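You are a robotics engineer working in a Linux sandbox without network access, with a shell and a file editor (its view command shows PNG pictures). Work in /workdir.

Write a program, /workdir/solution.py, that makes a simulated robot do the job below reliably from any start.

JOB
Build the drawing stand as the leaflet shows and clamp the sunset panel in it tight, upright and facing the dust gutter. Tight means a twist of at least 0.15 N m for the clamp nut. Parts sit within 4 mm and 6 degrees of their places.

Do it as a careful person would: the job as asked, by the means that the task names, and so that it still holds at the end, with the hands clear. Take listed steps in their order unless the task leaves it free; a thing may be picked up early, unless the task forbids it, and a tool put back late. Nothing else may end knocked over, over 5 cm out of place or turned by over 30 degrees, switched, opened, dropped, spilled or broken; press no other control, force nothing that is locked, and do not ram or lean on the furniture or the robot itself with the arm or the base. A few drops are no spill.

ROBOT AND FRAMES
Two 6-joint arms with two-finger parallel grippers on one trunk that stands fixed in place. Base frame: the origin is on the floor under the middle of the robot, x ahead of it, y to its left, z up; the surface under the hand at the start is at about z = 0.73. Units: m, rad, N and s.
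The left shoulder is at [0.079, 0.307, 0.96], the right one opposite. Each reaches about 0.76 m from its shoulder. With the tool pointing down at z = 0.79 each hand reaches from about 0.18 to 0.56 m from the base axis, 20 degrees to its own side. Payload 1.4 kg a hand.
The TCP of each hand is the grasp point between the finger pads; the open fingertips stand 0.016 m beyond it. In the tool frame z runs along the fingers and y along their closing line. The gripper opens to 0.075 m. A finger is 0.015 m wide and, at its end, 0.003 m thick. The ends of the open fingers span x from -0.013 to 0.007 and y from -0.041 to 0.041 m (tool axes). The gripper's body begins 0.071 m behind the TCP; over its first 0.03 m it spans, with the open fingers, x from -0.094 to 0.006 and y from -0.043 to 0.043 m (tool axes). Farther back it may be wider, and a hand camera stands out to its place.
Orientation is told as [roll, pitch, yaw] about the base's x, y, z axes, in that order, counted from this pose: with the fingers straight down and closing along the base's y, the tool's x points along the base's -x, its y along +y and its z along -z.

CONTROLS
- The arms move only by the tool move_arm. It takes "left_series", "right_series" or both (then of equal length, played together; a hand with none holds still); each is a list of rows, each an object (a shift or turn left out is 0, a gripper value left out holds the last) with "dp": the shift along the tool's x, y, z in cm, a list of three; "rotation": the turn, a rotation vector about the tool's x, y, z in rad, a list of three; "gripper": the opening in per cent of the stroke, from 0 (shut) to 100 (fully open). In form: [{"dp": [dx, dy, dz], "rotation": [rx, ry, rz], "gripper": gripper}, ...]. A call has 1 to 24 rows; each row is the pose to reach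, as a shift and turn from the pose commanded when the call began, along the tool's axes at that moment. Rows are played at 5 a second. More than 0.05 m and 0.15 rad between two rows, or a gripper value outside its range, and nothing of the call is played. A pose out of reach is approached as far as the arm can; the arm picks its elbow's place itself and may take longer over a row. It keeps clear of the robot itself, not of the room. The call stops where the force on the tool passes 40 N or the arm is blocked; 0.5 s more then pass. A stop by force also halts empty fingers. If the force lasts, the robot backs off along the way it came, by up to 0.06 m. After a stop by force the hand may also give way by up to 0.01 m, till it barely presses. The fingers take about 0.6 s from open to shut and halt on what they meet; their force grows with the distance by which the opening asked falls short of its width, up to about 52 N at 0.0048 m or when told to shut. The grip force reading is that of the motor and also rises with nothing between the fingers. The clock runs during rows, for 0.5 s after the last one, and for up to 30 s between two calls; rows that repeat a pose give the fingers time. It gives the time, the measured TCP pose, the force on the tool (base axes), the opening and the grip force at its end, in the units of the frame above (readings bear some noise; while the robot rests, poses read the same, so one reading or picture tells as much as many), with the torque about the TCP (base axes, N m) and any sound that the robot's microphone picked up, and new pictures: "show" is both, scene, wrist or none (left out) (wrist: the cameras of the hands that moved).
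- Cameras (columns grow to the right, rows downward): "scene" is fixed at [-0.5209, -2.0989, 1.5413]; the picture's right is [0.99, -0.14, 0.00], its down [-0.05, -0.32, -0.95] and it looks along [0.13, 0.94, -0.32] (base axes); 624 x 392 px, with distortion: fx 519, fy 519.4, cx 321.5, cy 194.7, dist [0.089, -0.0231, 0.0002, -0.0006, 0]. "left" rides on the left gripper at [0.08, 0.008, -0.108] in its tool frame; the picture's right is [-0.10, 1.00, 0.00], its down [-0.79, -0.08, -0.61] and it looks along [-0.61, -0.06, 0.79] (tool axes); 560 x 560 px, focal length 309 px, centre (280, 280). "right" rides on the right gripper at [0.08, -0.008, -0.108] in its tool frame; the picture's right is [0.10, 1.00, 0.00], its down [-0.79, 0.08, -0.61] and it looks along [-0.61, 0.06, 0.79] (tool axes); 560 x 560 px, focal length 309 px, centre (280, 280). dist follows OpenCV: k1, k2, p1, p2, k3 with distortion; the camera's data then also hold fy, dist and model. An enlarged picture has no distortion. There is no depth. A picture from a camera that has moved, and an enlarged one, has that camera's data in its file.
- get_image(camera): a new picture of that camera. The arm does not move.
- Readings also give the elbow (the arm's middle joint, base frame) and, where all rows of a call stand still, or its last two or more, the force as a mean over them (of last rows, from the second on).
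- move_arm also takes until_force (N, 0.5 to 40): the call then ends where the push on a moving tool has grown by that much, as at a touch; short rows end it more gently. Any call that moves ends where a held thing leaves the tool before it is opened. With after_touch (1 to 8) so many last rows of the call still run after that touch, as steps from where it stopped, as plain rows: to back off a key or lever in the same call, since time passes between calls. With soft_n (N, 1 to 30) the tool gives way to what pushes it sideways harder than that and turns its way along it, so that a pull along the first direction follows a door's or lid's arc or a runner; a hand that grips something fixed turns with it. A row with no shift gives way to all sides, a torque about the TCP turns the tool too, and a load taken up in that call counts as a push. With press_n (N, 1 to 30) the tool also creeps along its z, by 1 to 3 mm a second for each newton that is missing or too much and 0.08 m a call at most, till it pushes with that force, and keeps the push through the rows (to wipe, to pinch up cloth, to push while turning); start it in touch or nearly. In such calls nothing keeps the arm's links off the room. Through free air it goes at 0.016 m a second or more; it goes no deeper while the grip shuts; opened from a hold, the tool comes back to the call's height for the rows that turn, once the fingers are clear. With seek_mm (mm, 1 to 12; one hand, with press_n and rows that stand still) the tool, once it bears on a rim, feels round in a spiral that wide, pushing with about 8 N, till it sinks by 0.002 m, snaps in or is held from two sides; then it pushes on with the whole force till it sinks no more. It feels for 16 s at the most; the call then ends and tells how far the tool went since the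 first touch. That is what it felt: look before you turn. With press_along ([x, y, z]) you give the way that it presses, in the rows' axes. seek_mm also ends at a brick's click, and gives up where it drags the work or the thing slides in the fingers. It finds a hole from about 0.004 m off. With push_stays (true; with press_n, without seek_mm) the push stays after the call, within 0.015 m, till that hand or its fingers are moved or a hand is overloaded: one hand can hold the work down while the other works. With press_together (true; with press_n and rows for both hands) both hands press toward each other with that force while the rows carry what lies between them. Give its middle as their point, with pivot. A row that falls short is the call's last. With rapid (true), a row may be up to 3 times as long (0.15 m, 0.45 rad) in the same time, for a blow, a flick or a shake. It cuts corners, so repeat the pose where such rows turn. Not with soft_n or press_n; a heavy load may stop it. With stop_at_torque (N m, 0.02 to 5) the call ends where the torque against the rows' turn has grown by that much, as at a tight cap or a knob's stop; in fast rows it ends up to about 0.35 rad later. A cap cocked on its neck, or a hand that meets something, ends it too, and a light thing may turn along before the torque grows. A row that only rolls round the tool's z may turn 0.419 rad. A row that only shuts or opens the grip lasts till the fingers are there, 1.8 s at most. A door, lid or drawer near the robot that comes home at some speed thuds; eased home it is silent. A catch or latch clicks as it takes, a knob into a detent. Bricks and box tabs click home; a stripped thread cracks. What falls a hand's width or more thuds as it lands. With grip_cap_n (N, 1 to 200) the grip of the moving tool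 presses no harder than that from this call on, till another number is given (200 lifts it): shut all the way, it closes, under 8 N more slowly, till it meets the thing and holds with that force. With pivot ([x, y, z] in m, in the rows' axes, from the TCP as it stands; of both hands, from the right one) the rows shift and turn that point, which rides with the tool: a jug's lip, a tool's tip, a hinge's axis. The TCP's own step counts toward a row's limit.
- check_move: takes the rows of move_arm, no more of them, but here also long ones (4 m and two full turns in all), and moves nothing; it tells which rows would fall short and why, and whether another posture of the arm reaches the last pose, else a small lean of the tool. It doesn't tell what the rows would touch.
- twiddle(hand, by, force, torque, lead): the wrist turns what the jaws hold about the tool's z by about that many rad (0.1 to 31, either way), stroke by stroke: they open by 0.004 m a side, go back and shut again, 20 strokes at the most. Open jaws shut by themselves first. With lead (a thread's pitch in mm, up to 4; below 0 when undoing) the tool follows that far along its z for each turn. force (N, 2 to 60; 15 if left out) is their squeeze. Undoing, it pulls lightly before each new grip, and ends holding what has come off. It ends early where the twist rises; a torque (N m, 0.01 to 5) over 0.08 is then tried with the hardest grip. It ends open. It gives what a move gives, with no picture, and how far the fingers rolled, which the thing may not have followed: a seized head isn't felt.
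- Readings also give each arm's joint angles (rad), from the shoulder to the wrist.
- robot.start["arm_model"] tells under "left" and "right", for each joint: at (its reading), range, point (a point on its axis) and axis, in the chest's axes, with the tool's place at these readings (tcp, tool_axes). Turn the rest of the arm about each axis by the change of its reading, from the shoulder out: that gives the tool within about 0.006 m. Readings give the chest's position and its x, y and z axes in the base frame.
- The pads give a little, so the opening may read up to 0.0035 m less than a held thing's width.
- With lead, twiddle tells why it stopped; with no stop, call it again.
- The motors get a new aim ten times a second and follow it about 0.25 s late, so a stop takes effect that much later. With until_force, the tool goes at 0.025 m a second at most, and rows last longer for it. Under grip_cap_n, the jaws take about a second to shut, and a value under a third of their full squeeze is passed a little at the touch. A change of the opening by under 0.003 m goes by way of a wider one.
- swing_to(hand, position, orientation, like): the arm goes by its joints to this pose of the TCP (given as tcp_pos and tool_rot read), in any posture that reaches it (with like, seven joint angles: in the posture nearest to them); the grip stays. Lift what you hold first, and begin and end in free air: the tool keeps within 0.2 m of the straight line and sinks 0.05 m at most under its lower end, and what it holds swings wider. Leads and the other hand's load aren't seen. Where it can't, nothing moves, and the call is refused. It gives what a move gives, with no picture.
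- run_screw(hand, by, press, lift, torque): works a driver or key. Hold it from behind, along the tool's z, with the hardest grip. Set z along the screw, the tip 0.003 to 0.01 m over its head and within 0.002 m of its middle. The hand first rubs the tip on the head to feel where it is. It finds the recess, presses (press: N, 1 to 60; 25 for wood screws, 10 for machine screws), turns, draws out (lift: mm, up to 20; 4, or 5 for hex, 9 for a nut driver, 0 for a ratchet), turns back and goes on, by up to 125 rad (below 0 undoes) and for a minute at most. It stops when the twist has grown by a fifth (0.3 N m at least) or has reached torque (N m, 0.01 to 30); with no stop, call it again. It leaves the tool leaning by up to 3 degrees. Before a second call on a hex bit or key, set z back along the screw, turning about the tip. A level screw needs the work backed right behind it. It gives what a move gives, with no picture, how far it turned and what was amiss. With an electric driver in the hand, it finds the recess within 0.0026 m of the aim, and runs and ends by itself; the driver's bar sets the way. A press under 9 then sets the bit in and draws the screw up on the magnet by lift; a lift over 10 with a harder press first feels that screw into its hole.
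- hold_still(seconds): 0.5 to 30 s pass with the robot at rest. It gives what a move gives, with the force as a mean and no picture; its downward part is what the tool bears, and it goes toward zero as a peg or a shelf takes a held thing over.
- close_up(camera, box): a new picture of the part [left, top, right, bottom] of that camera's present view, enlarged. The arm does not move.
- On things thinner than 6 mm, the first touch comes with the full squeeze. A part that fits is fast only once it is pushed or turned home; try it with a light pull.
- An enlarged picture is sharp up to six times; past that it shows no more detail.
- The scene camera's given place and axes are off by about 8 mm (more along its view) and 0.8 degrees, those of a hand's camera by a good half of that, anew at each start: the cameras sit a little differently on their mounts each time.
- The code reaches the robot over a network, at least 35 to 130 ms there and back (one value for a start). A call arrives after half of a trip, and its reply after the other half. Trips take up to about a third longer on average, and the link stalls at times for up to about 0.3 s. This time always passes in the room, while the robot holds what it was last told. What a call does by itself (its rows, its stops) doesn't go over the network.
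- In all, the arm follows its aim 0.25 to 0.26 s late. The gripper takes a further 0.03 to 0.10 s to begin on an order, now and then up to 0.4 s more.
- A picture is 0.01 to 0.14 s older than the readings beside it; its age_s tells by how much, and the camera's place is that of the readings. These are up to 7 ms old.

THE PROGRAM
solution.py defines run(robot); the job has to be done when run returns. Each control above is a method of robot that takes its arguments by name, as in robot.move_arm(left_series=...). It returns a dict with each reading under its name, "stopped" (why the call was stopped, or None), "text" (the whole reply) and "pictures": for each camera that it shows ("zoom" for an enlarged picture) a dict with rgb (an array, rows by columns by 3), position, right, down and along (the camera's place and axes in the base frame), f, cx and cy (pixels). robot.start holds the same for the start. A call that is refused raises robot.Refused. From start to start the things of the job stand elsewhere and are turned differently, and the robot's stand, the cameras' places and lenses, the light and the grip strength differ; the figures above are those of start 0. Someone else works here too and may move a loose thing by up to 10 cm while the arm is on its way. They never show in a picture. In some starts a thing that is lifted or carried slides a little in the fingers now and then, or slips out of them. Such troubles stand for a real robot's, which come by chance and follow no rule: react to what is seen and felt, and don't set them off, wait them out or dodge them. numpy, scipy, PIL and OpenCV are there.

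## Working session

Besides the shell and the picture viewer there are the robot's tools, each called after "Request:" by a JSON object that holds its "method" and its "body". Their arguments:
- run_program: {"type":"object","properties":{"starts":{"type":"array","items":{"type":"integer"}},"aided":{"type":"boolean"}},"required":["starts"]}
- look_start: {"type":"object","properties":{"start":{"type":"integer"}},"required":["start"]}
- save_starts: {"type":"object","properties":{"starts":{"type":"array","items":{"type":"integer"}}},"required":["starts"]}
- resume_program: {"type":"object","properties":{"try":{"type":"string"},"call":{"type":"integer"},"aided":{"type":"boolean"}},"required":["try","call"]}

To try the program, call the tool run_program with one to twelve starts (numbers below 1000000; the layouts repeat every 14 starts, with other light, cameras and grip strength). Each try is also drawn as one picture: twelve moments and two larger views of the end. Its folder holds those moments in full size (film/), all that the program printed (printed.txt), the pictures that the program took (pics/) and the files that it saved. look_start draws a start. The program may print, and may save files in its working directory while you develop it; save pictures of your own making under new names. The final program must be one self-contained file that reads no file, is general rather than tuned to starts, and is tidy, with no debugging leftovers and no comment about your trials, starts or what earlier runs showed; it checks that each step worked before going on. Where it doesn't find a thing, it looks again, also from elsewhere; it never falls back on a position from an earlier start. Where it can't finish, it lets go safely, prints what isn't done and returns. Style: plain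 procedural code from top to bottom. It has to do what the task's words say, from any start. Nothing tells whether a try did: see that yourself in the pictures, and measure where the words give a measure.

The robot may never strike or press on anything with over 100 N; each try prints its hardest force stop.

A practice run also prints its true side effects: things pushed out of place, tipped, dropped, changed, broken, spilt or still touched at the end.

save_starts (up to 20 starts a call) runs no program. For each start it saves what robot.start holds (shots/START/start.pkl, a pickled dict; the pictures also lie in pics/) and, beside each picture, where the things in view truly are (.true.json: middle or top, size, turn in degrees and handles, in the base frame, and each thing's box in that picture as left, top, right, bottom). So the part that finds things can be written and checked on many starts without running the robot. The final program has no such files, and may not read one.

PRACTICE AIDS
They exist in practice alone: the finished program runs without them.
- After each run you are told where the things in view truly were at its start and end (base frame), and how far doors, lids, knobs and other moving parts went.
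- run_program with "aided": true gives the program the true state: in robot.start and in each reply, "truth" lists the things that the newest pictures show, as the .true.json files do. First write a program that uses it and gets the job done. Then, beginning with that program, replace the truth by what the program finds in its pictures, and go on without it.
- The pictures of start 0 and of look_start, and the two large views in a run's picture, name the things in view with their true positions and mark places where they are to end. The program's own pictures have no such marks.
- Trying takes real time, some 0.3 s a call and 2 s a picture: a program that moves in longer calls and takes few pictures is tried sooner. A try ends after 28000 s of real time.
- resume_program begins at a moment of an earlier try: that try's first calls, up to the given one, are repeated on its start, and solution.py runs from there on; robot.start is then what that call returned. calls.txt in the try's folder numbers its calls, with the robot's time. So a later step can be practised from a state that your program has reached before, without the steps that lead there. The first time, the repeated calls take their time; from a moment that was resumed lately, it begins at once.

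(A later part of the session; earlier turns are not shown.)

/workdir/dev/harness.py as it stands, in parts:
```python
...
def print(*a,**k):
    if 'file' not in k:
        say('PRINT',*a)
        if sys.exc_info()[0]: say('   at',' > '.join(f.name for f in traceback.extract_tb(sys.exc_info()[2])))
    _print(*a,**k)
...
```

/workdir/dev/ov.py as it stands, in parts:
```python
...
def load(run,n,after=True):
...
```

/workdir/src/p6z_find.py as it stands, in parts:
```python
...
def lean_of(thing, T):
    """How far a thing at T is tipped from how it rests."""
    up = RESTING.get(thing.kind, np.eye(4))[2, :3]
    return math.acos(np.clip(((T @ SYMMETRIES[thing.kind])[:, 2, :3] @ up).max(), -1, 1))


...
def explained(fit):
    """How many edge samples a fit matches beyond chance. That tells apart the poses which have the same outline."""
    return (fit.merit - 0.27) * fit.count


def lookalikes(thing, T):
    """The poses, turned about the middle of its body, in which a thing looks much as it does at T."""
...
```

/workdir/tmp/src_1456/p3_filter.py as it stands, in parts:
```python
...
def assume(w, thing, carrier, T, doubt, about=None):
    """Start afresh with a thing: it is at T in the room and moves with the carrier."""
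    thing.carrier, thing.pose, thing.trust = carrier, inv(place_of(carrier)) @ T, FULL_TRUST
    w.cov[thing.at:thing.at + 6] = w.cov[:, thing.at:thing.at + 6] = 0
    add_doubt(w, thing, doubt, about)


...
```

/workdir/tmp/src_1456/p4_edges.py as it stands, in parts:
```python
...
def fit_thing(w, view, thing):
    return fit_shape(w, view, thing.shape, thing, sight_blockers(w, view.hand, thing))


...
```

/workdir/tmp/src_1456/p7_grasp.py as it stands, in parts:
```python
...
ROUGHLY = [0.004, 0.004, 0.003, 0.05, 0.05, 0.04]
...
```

View /workdir/tmp/a.png

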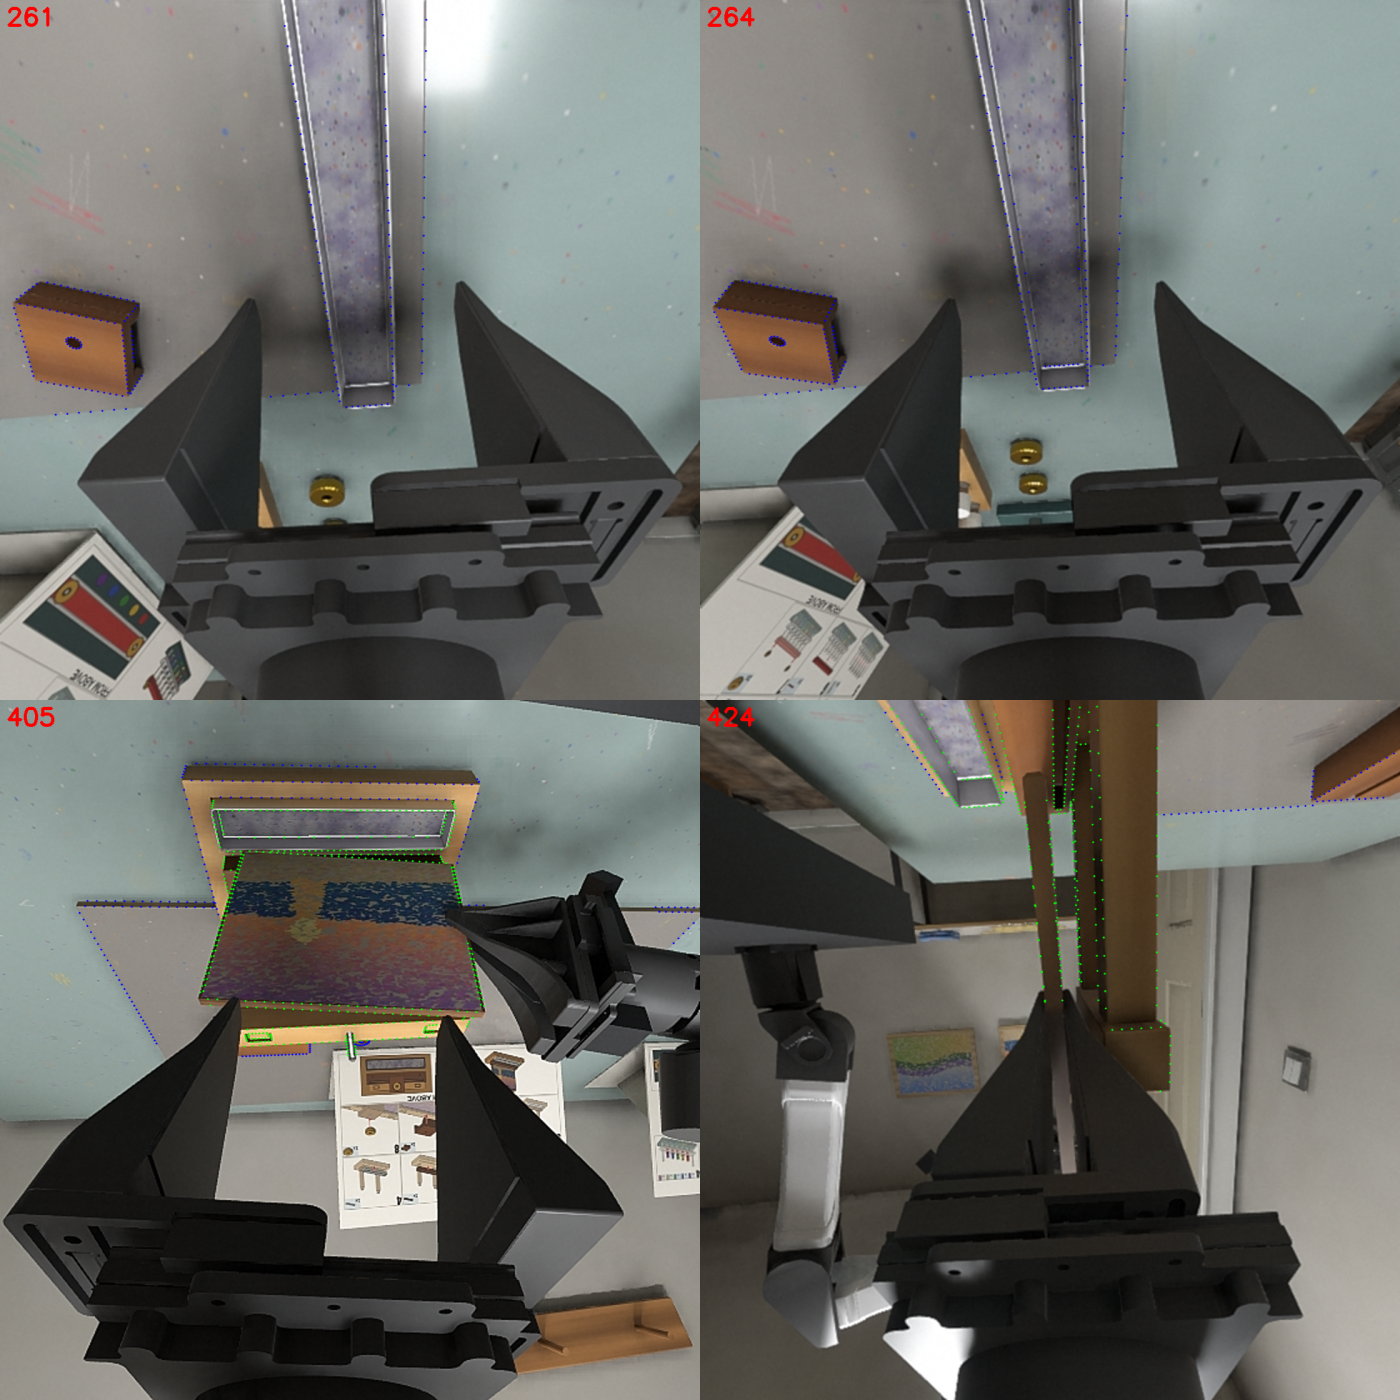

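```bash
cd /workdir/dev; export OMP_NUM_THREADS=1; cat > t_lo.py <<'E'
from ov import *
run,name=sys.argv[1:3]
for n in map(int,sys.argv[3:]):
  for seed in range(4):
    w,view=load(run,n,False);thing=w.things[name];w.random=np.random.default_rng(seed);out=[]
    poses=[thing.pose]+[T for T in lookalikes(thing,thing.pose) if abs(lean_of(thing,T)-lean_of(thing,thing.pose))>1]
    for T in poses:
        assume(w,thing,None,T,ROUGHLY);f=fit_thing(w,view,thing)
        out.append('L%.1f m%.2f n%d s%d d%.1f'%(lean_of(thing,T),f.merit,f.count,f.surprise,explained(f)*f.merit))
    print(n,' | '.join(out))
E
python t_lo.py 055_start60 gutter 261 264 307; awk '$1>=226 && $1<=324' ../runs/055_start63/dev.txt | cut -c1-200
```

```text
261 L3.1 m0.93 n76 s0 d46.4 | L1.6 m0.47 n72 s3 d6.5 | L0.0 m0.88 n74 s5 d40.3 | L1.6 m0.51 n77 s3 d9.2 | L0.0 m0.89 n74 s5 d40.3 | L1.6 m0.51 n73 s1 d8.9 | L1.6 m0.50 n70 s6 d8.0
261 L3.1 m0.93 n76 s0 d46.4 | L1.6 m0.50 n77 s2 d8.7 | L0.0 m0.83 n112 s0 d52.8 | L1.6 m0.51 n71 s6 d8.9 | L0.0 m0.88 n73 s7 d39.5 | L1.6 m0.53 n73 s3 d10.2 | L1.6 m0.51 n71 s5 d8.8
261 L3.1 m0.93 n76 s0 d46.4 | L1.6 m0.49 n76 s2 d8.2 | L0.0 m0.86 n112 s0 d57.0 | L1.6 m0.51 n77 s3 d9.2 | L0.0 m0.83 n112 s0 d52.7 | L1.6 m0.51 n70 s6 d8.5 | L1.6 m0.49 n74 s2 d8.1
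261 L3.1 m0.93 n76 s0 d46.4 | L1.6 m0.53 n73 s3 d9.9 | L0.0 m0.88 n73 s7 d39.5 | L1.6 m0.53 n71 s4 d10.0 | L0.0 m0.89 n74 s5 d40.3 | L1.6 m0.51 n70 s5 d8.8 | L1.6 m0.51 n70 s6 d8.4
264 L0.0 m0.84 n113 s0 d53.8 | L1.6 m0.43 n85 s2 d5.6 | L3.1 m0.91 n77 s0 d45.1 | L1.6 m0.47 n83 s3 d7.6 | L3.1 m0.90 n77 s0 d43.5 | L1.6 m0.53 n74 s6 d10.2 | L1.6 m0.51 n72 s4 d8.6
264 L0.0 m0.84 n114 s1 d54.6 | L1.6 m0.38 n73 s3 d3.2 | L3.1 m0.90 n77 s0 d43.5 | L1.6 m0.43 n84 s2 d5.8 | L3.1 m0.90 n77 s0 d43.5 | L1.6 m0.41 n72 s18 d4.1 | L1.6 m0.53 n72 s6 d10.1
264 L0.0 m0.85 n76 s3 d37.1 | L1.6 m0.52 n72 s5 d9.4 | L3.1 m0.90 n77 s0 d43.5 | L1.6 m0.50 n72 s22 d8.1 | L3.1 m0.90 n77 s0 d43.5 | L1.6 m0.52 n72 s5 d9.4 | L1.6 m0.43 n83 s2 d5.8
264 L0.0 m0.84 n113 s0 d53.8 | L1.6 m0.50 n72 s4 d8.2 | L3.1 m0.90 n77 s0 d43.5 | L1.6 m0.44 n82 s2 d5.9 | L3.1 m0.90 n77 s0 d43.5 | L1.6 m0.39 n74 s3 d3.4 | L1.6 m0.45 n84 s3 d7.0
307 L0.2 m0.75 n149 s13 d53.5 | L1.4 m0.43 n80 s22 d5.4 | L3.0 m0.80 n76 s0 d32.6 | L1.8 m0.51 n121 s22 d14.4 | L3.0 m0.79 n76 s0 d30.9 | L1.4 m0.44 n76 s3 d5.8 | L1.8 m0.53 n122 s22 d16.5
307 L0.2 m0.73 n113 s12 d38.3 | L1.4 m0.52 n84 s13 d10.7 | L3.0 m0.79 n76 s0 d31.1 | L1.8 m0.55 n120 s21 d18.4 | L3.0 m0.79 n76 s0 d31.1 | L1.4 m0.54 n119 s21 d16.9 | L1.8 m0.43 n83 s26 d5.9
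307 L0.2 m0.71 n111 s5 d35.3 | L1.4 m0.44 n83 s24 d6.1 | L3.0 m0.80 n76 s0 d31.8 | L1.8 m0.43 n82 s24 d5.7 | L3.0 m0.79 n76 s0 d31.7 | L1.4 m0.42 n76 s3 d5.0 | L1.8 m0.46 n83 s23 d7.3
307 L0.2 m0.73 n150 s14 d50.7 | L1.4 m0.44 n76 s3 d5.8 | L3.0 m0.79 n76 s0 d31.0 | L1.8 m0.49 n84 s9 d8.9 | L3.0 m0.80 n76 s0 d31.7 | L1.4 m0.43 n80 s22 d5.4 | L1.8 m0.45 n83 s7 d6.8
226 LOOK r f760 base 100,96/0/83 ledge 100,96/2/71 gutter 87,78/4/89 post2 97,66/1/40
226 released True [ 0. -0.  0.  0. -0.  0. -0. -0.  0. -0. -0.  0.]
226 CHECKPOINT 226 real 689s
226 STEP ['rail']
226 TAKE rail right [  -4.2    0.    18.2    0.  -785.4    0. ] skew 0.00 cost 0.5 True
227  mv l20 p[ 281.   379.7 1066.8] F[-0.1 -0.4 -1.2] M[0.04, -0.02, 0.06] w40.9 g0   
228  mv l1 p[ 280.5  380.3 1068. ] F[ 0.7  0.8 -0.7] M[-0.05, -0.01, 0.01] w75.0 g0   
229  mv r24 p[ 531.5 -250.   808.3] F[1.5 0.1 0. ] M[-0.02, 0.04, -0.02] w75.0 g0   
230 LOOK r f309 panel 79,57/4/62 base 92,62/0/28 ledge 68,28/0/61 post2 92,66/4/54 !block 50,12/6/58 rail 95,92/2/140 board 90,71/4/71 clamp 65,63/8/80
231  mv r6 p[ 528.3 -237.9  776.1] F[-0.6 -0.2  1.7] M[-0.05, 0.0, 0.01] w46.0 g0   
232 LOOK r f309 !ledge 81,18/0/65 panel 94,57/0/51 post2 91,88/1/48 !block 40,18/0/32 rail 90,84/1/115 board 83,61/1/43 clamp 64,58/7/75
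233  mv r11 p[ 527.3 -226.3  757.1] F[ 4.4 -0.6 -1.3] M[-0.02, 0.04, 0.0] w46.0 g0   
234  mv r1 p[ 527.2 -226.3  757.2] F[ 0.5 -0.4 -0.8] M[0.01, 0.0, 0.01] w21.2 g60   
235  mv r6 p[ 526.  -245.9  800.4] F[ 1.   0.7 -2.3] M[0.02, 0.02, -0.03] w21.2 g60   
236 LOOK r f309 base 97,86/1/42 panel 82,57/9/97 ledge 65,45/0/69 post2 92,66/3/54 post1 89,66/1/47 block 55,30/2/67 board 95,66/0/43 rail 88,85/2/81
236 in hand [ -0.5  -0.2  -2.3 -11.5   7.2  15.8]
236  route 0.015 [798 908 975] 0.2s
237  mv r14 p[360.8 -99.3 978.9] F[ 3.7  1.  -0.2] M[0.02, 0.02, 0.06] w21.2 g60   
238 LOOK r f309 board 96,92/0/59 clamp 85,77/3/96 gutter 96,83/1/26 rail 81,73/0/81
239  mv r9 p[357.8 -98.1 970. ] F[-1.2 -0.9 -0.6] M[0.01, -0.01, -0.02] w21.2 g60   
240  mv l16 p[226.6 -61.9 974.9] F[-0.3  1.9 -0.6] M[0.04, 0.04, -0.08] w75.0 g0   
241 LOOK r f309 board 94,88/0/71 clamp 85,75/5/96 rail 82,74/0/81
242 LOOK l f658 panel 97,94/2/119 rail 73,59/5/134 block 86,66/0/30 post2 75,57/1/73 post1 64,51/1/59
243  mv r10 p[357.8 -97.6 952.7] F[-0.3 -0.4 -0.2] M[-0.02, 0.02, -0.01] w21.2 g60   
244  mv r8 p[357.5 -97.2 951.8] F[-0.6  0.4 -0.6] M[-0.03, -0.07, -0.02] w21.2 g60   
245 LOOK r f309 board 94,88/3/39 clamp 85,77/16/96 rail 81,73/0/82
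246 LOOK l f661 panel 95,71/0/72 rail 85,76/1/135 block 58,58/0/55 post2 84,57/1/70 post1 68,57/0/51
247  mv r8 p[355.7 -97.2 952.3] F[ 0.6 -0.2  0.1] M[-0.03, 0.02, 0.01] w21.2 g60   
248 LOOK r f309 board 85,79/1/61 clamp 84,73/13/96 rail 88,83/0/81
249 LOOK l f656 panel 97,71/0/72 rail 84,67/1/136 block 57,53/0/56 post2 85,61/1/70 post1 68,57/0/51
250  mv r24 p[357.4 -96.2 949.4] F[-1.8 -1.1  4.6] M[-0.32, 0.03, -0.01] w21.0 g60   
250 lowered [-0.9  2.2 19.1 -0.9  2.2 18.7 -0.9  1.8 19.3 -0.9  1.8 18.9]
251 LOOK r f309 board 79,63/2/48 clamp 87,78/10/96 rail 83,76/1/91
252 LOOK l f661 panel 95,71/0/71 rail 75,66/7/135 block 85,66/0/34 post2 87,71/3/70 post1 68,57/0/50
252 stuck [-0.3  1.7 20.4 -0.2  1.8 20.  -0.3  0.7 19.4 -0.2  0.7 19. ]
253  mv r7 p[357.9 -95.4 950.3] F[ 0.  -0.6 -0.2] M[0.04, -0.02, 0.0] w21.0 g59   
254  mv r8 p[357.5 -94.9 955.4] F[ 2.  -0.1 -1.4] M[0.0, 0.03, 0.01] w21.0 g60   
255  mv r8 p[355.5 -95.8 952. ] F[0.1 0.8 0. ] M[-0.01, 0.01, -0.04] w21.0 g60   
256  mv r8 p[357.1 -97.1 951.7] F[-2.8 -0.9 -1.5] M[-0.03, -0.03, -0.02] w21.0 g60   
257  mv r8 p[356.1 -96.8 952. ] F[2.3 0.2 0.2] M[-0.02, -0.02, -0.04] w21.0 g60   
258 LOOK r f309 board 94,88/1/53 clamp 86,78/16/96 rail 86,79/1/91
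259 LOOK l f656 panel 95,71/0/72 rail 82,75/3/135 block 57,53/1/56 !post2 42,37/4/71 post1 66,57/1/51
260  mv r24 p[356.7 -95.9 949.3] F[-0.3 -0.1  7.2] M[-0.44, -0.01, -0.04] w21.0 g60   
260 lowered [-0.6  1.2 19.3 -0.7  1.2 19.1 -0.6  1.6 19.3 -0.7  1.6 19.1]
261 LOOK r f309 board 89,83/3/58 clamp 87,78/13/96 rail 87,82/0/89
262 LOOK l f658 panel 95,71/0/71 rail 84,81/2/135 block 84,60/0/32 post2 84,61/0/70 post1 72,61/0/50
262 stuck [-1.   0.5 20.4 -1.   0.5 20.2 -1.   0.1 19.4 -1.   0.1 19.2]
263  mv r7 p[355.5 -95.  950.1] F[-0.7  0.3 -1.4] M[0.0, -0.03, 0.05] w21.0 g60   
264  mv r8 p[354.3 -94.9 955.1] F[ 1.9  1.4 -0.9] M[-0.07, 0.04, 0.01] w21.0 g60   
265  mv l3 p[229.8 -50.7 969.2] F[ 0.2 -1.3  0.9] M[0.04, -0.02, -0.01] w75.0 g0   
266  mv r8 p[355.1 -98.1 952.1] F[0.8 0.8 1.1] M[-0.01, 0.02, 0.02] w21.0 g60   
267  mv r8 p[355.7 -97.9 950.9] F[1.3 0.1 0.7] M[-0.08, 0.06, -0.04] w21.0 g60   
268 LOOK r f309 board 94,88/2/74 rail 91,84/0/89 clamp 87,78/3/96 gutter 83,59/2/31
269 LOOK l f674 panel 97,71/1/88 rail 80,73/6/118 block 61,58/1/59 post2 90,75/7/55 post1 66,61/2/39
270  mv r8 p[356.  -98.5 953.5] F[ 0.7 -0.5 -0.1] M[0.0, -0.02, 0.02] w21.0 g60   
271  mv r8 p[356.5 -98.  953.1] F[ 1.2 -0.3 -0.4] M[0.0, 0.02, 0.02] w21.0 g60   
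272 LOOK r f309 board 96,89/0/66 rail 87,82/0/89 clamp 85,75/4/96
273 LOOK l f679 panel 97,71/0/91 rail 94,90/5/120 block 56,52/1/55 post2 76,66/3/59 !post1 54,42/1/48
274  mv r24 p[357.8 -97.3 948.8] F[1.3 0.4 6.2] M[-0.4, 0.0, -0.02] w21.0 g60   
274 lowered [-1.   2.3 18.5 -1.   2.3 18.2 -1.   2.  19.6 -1.   2.  19.3]
275 LOOK r f309 board 97,91/2/48 clamp 87,78/2/96 rail 85,80/1/85
276 LOOK l f676 panel 98,71/0/87 rail 68,61/1/117 block 56,56/1/58 post2 89,70/1/55 post1 65,58/1/40
276 stuck [ 0.2  1.  21.1  0.3  1.  20.7  0.3  0.8 17.9  0.3  0.8 17.6]
277  mv r7 p[357.5 -97.8 947.1] F[ 2.3  1.1 -0.5] M[-0.05, 0.04, 0.0] w21.0 g60   
278  mv r8 p[357.6 -98.2 954. ] F[ 1.   0.2 -1.5] M[0.01, 0.0, 0.05] w21.0 g60   
279  mv r8 p[356.9 -97.4 951.6] F[ 1.3 -0.2  0.3] M[0.0, 0.0, -0.02] w21.0 g60   
280 LOOK r f309 board 96,89/1/92 rail 84,74/0/85 clamp 86,77/1/96 gutter 93,88/2/31
281 LOOK l f676 panel 98,71/0/90 rail 89,85/3/119 block 60,58/1/56 !post2 35,27/0/53 post1 75,69/1/40
282  mv r8 p[356.9 -97.7 951.2] F[-1.  -1.  -0.5] M[-0.01, -0.02, 0.01] w21.0 g60   
283 LOOK r f309 board 98,92/1/66 rail 88,80/0/85 !clamp 50,19/1/96
284 LOOK l f682 panel 98,71/0/90 rail 85,81/2/119 block 55,55/1/56 !post2 32,22/0/53 post1 76,70/0/38
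285  mv r8 p[355.8 -97.8 951.7] F[1.7 0.2 0. ] M[-0.01, -0.01, 0.01] w21.0 g60   
286 LOOK r f309 board 97,92/0/99 rail 86,82/1/83 !clamp 46,21/0/110 !gutter 40,23/1/25
287 LOOK l f679 panel 98,71/0/90 rail 95,92/3/119 block 57,61/1/56 !post2 32,23/0/52 post1 75,69/0/37
288  mv r24 p[356.5 -94.7 949. ] F[ 2.1 -1.1  2.9] M[0.17, -0.04, 0.02] w21.0 g60   
288 lowered [-3.2  1.2 17.6 -3.   1.2 17.4 -3.1 -0.4 21.1 -3.  -0.4 20.9]
289 LOOK r f309 board 94,88/2/75 !clamp 53,22/1/96 rail 90,84/0/85
290 LOOK l f687 panel 96,71/0/88 rail 75,68/1/117 block 61,63/1/54 post2 86,60/0/51 post1 61,57/4/39
290 stuck [-2.   1.7 17.7 -1.8  1.7 17.4 -2.   0.  21.7 -1.8  0.  21.4]
291  mv r7 p[356.6 -94.7 950.5] F[-0.8 -0.1 -1.8] M[0.02, -0.04, 0.0] w21.0 g60   
292  mv r8 p[357.5 -95.  956.8] F[ 0.7 -0.7 -1.9] M[-0.02, -0.03, 0.03] w21.0 g60   
293  mv l9 p[271.2 -57.9 995. ] F[-0.8  3.2 -0.7] M[-0.07, -0.02, 0.02] w75.0 g0   
294  mv r9 p[357.1 -98.9 952. ] F[-1.3  0.8 -0.9] M[-0.05, 0.0, -0.04] w21.0 g60   
295 LOOK r f309 board 91,88/4/112 rail 89,85/0/85 clamp 89,82/3/96
296 LOOK l f568 panel 72,66/1/48 rail 75,66/1/129 block 83,61/1/42 post2 67,66/8/76 post1 68,62/12/48
297  mv r24 p[357.3 -95.9 948.7] F[2.1 0.1 2.7] M[0.17, -0.01, 0.01] w21.0 g60   
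297 lowered [-2.8  1.6 17.2 -2.6  1.6 17.1 -2.7  0.3 20.7 -2.6  0.3 20.7]
298 LOOK r f309 board 97,93/4/101 !clamp 51,19/1/96 rail 88,81/0/85
299 LOOK l f566 panel 74,66/0/47 rail 83,63/5/129 block 97,89/8/40 post2 79,63/5/74 post1 85,76/9/49
299 stuck [-1.8  1.5 17.7 -1.7  1.5 17.5 -1.8  0.2 21.5 -1.6  0.2 21.3]
300  mv r7 p[357.7 -94.9 949.3] F[-2.1 -0.3 -1.1] M[0.0, -0.03, -0.02] w21.0 g60   
301  mv r8 p[357.4 -94.8 955.4] F[ 1.7  1.1 -1.1] M[-0.03, 0.0, 0.01] w21.0 g60   
302  mv r8 p[356.1 -98.5 951.6] F[ 2.8  0.4 -0.3] M[0.0, 0.03, 0.0] w21.0 g61   
303 LOOK r f309 board 95,91/2/86 rail 89,84/0/86 !clamp 43,16/0/110 gutter 100,88/2/26
304 LOOK l f568 panel 73,66/0/49 rail 81,66/1/129 block 90,78/0/44 !post2 53,50/3/77 !post1 39,32/0/48
305  mv r8 p[358.4 -97.5 953.4] F[-1.6  0.5  0.2] M[-0.02, 0.01, -0.01] w21.0 g60   
306  mv r8 p[356.2 -97.4 949.9] F[ 2.   0.  -0.4] M[-0.06, 0.01, -0.01] w21.0 g60   
307  mv r8 p[357.7 -98.1 953.1] F[ 1.8 -0.1 -1.1] M[0.01, 0.01, -0.03] w21.0 g60   
308 LOOK r f309 board 94,89/2/99 rail 86,79/0/86 clamp 86,78/3/96
309 LOOK l f566 panel 71,66/0/49 rail 75,65/1/129 block 90,78/3/44 !post2 51,50/3/81 !post1 35,32/0/53
310  mv r24 p[357.7 -99.4 943.8] F[-2.7  0.4 -1.7] M[0.02, -0.02, 0.02] w21.0 g60   
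310 lowered [ 1.9 -0.9 15.6  1.8 -0.9 15.8  1.9  0.  13.1  1.8  0.  13.3]
311  mv r7 p[357.9 -99.8 944.6] F[ 0.  -0.1 -0.8] M[-0.04, -0.05, -0.01] w21.0 g60   
312  mv r5 p[ 356.  -101.7  937.5] F[ 1.8  0.6 -0.1] M[-0.01, 0.03, 0.01] w21.0 g60   
313  mv r5 p[ 355.4 -101.5  932. ] F[0.8 0.1 0.6] M[-0.01, 0.02, -0.01] w21.0 g60   
314  mv r5 p[356.  -99.5 930.4] F[0.9 0.1 4.2] M[-0.26, 0.04, -0.04] w21.0 g60   
315 LOOK r f309 board 95,92/2/92 clamp 86,77/1/96 rail 89,84/0/86 gutter 92,68/3/27
316 LOOK l f562 panel 82,71/1/70 rail 87,86/3/136 block 88,75/1/45 post2 82,66/6/50 post1 84,76/7/25 nut 56,51/1/30
316 home [ 0.8 -0.3  1.   0.8 -0.3  0.8  0.8 -1.   2.4  0.8 -1.   2.2]
317  mv r7 p[356.1 -98.5 931.7] F[ 0.2 -0.8  0.4] M[0.02, 0.0, 0.05] w21.0 g60   
318  mv r5 p[356.5 -97.2 930. ] F[2.4 0.9 5.1] M[-0.4, 0.04, -0.03] w21.0 g60   
319 LOOK r f309 board 96,89/0/97 clamp 86,77/2/96 rail 88,82/0/84
320 LOOK l f562 panel 84,69/0/70 rail 86,82/2/136 block 100,92/0/35 post2 90,66/3/50 nut 61,54/1/26
320 home [-1.1 -0.9  1.  -1.2 -0.9  0.9 -1.1 -0.6  1.1 -1.2 -0.6  1. ]
321  mv r1 p[356.8 -97.2 930.3] F[0.2 0.3 0.1] M[0.0, -0.03, 0.01] w34.0 g0   
322  mv r6 p[ 357.1 -113.7  965.4] F[-0.6  0.4 -0.9] M[-0.02, -0.04, 0.01] w34.0 g0   
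322 CHECKPOINT 322 real 918s
322 STEP ['rail']
323 LOOK r f309 board 95,91/1/99 !clamp 48,17/0/96 rail 93,90/1/135
324 LOOK l f564 panel 79,62/1/93 rail 83,71/1/167 block 100,92/0/35 post2 88,66/1/50 nut 61,54/0/26
324 released True [ 0. -0. -0.  0. -0. -0.  0. -0. -0.  0. -0. -0.]
324 CHECKPOINT 324 real 921s
324 STEP ['panel']
324 TAKE panel left [  -90.6     0.     72.8     0.  -1309.      0. ] skew 0.20 cost 1.2 True
```

```bash
cd /workdir/dev; export OMP_NUM_THREADS=1; python ov.py 055_start63 248 249 287 309 -c 2 -s 900
```

```text
(no output)
```

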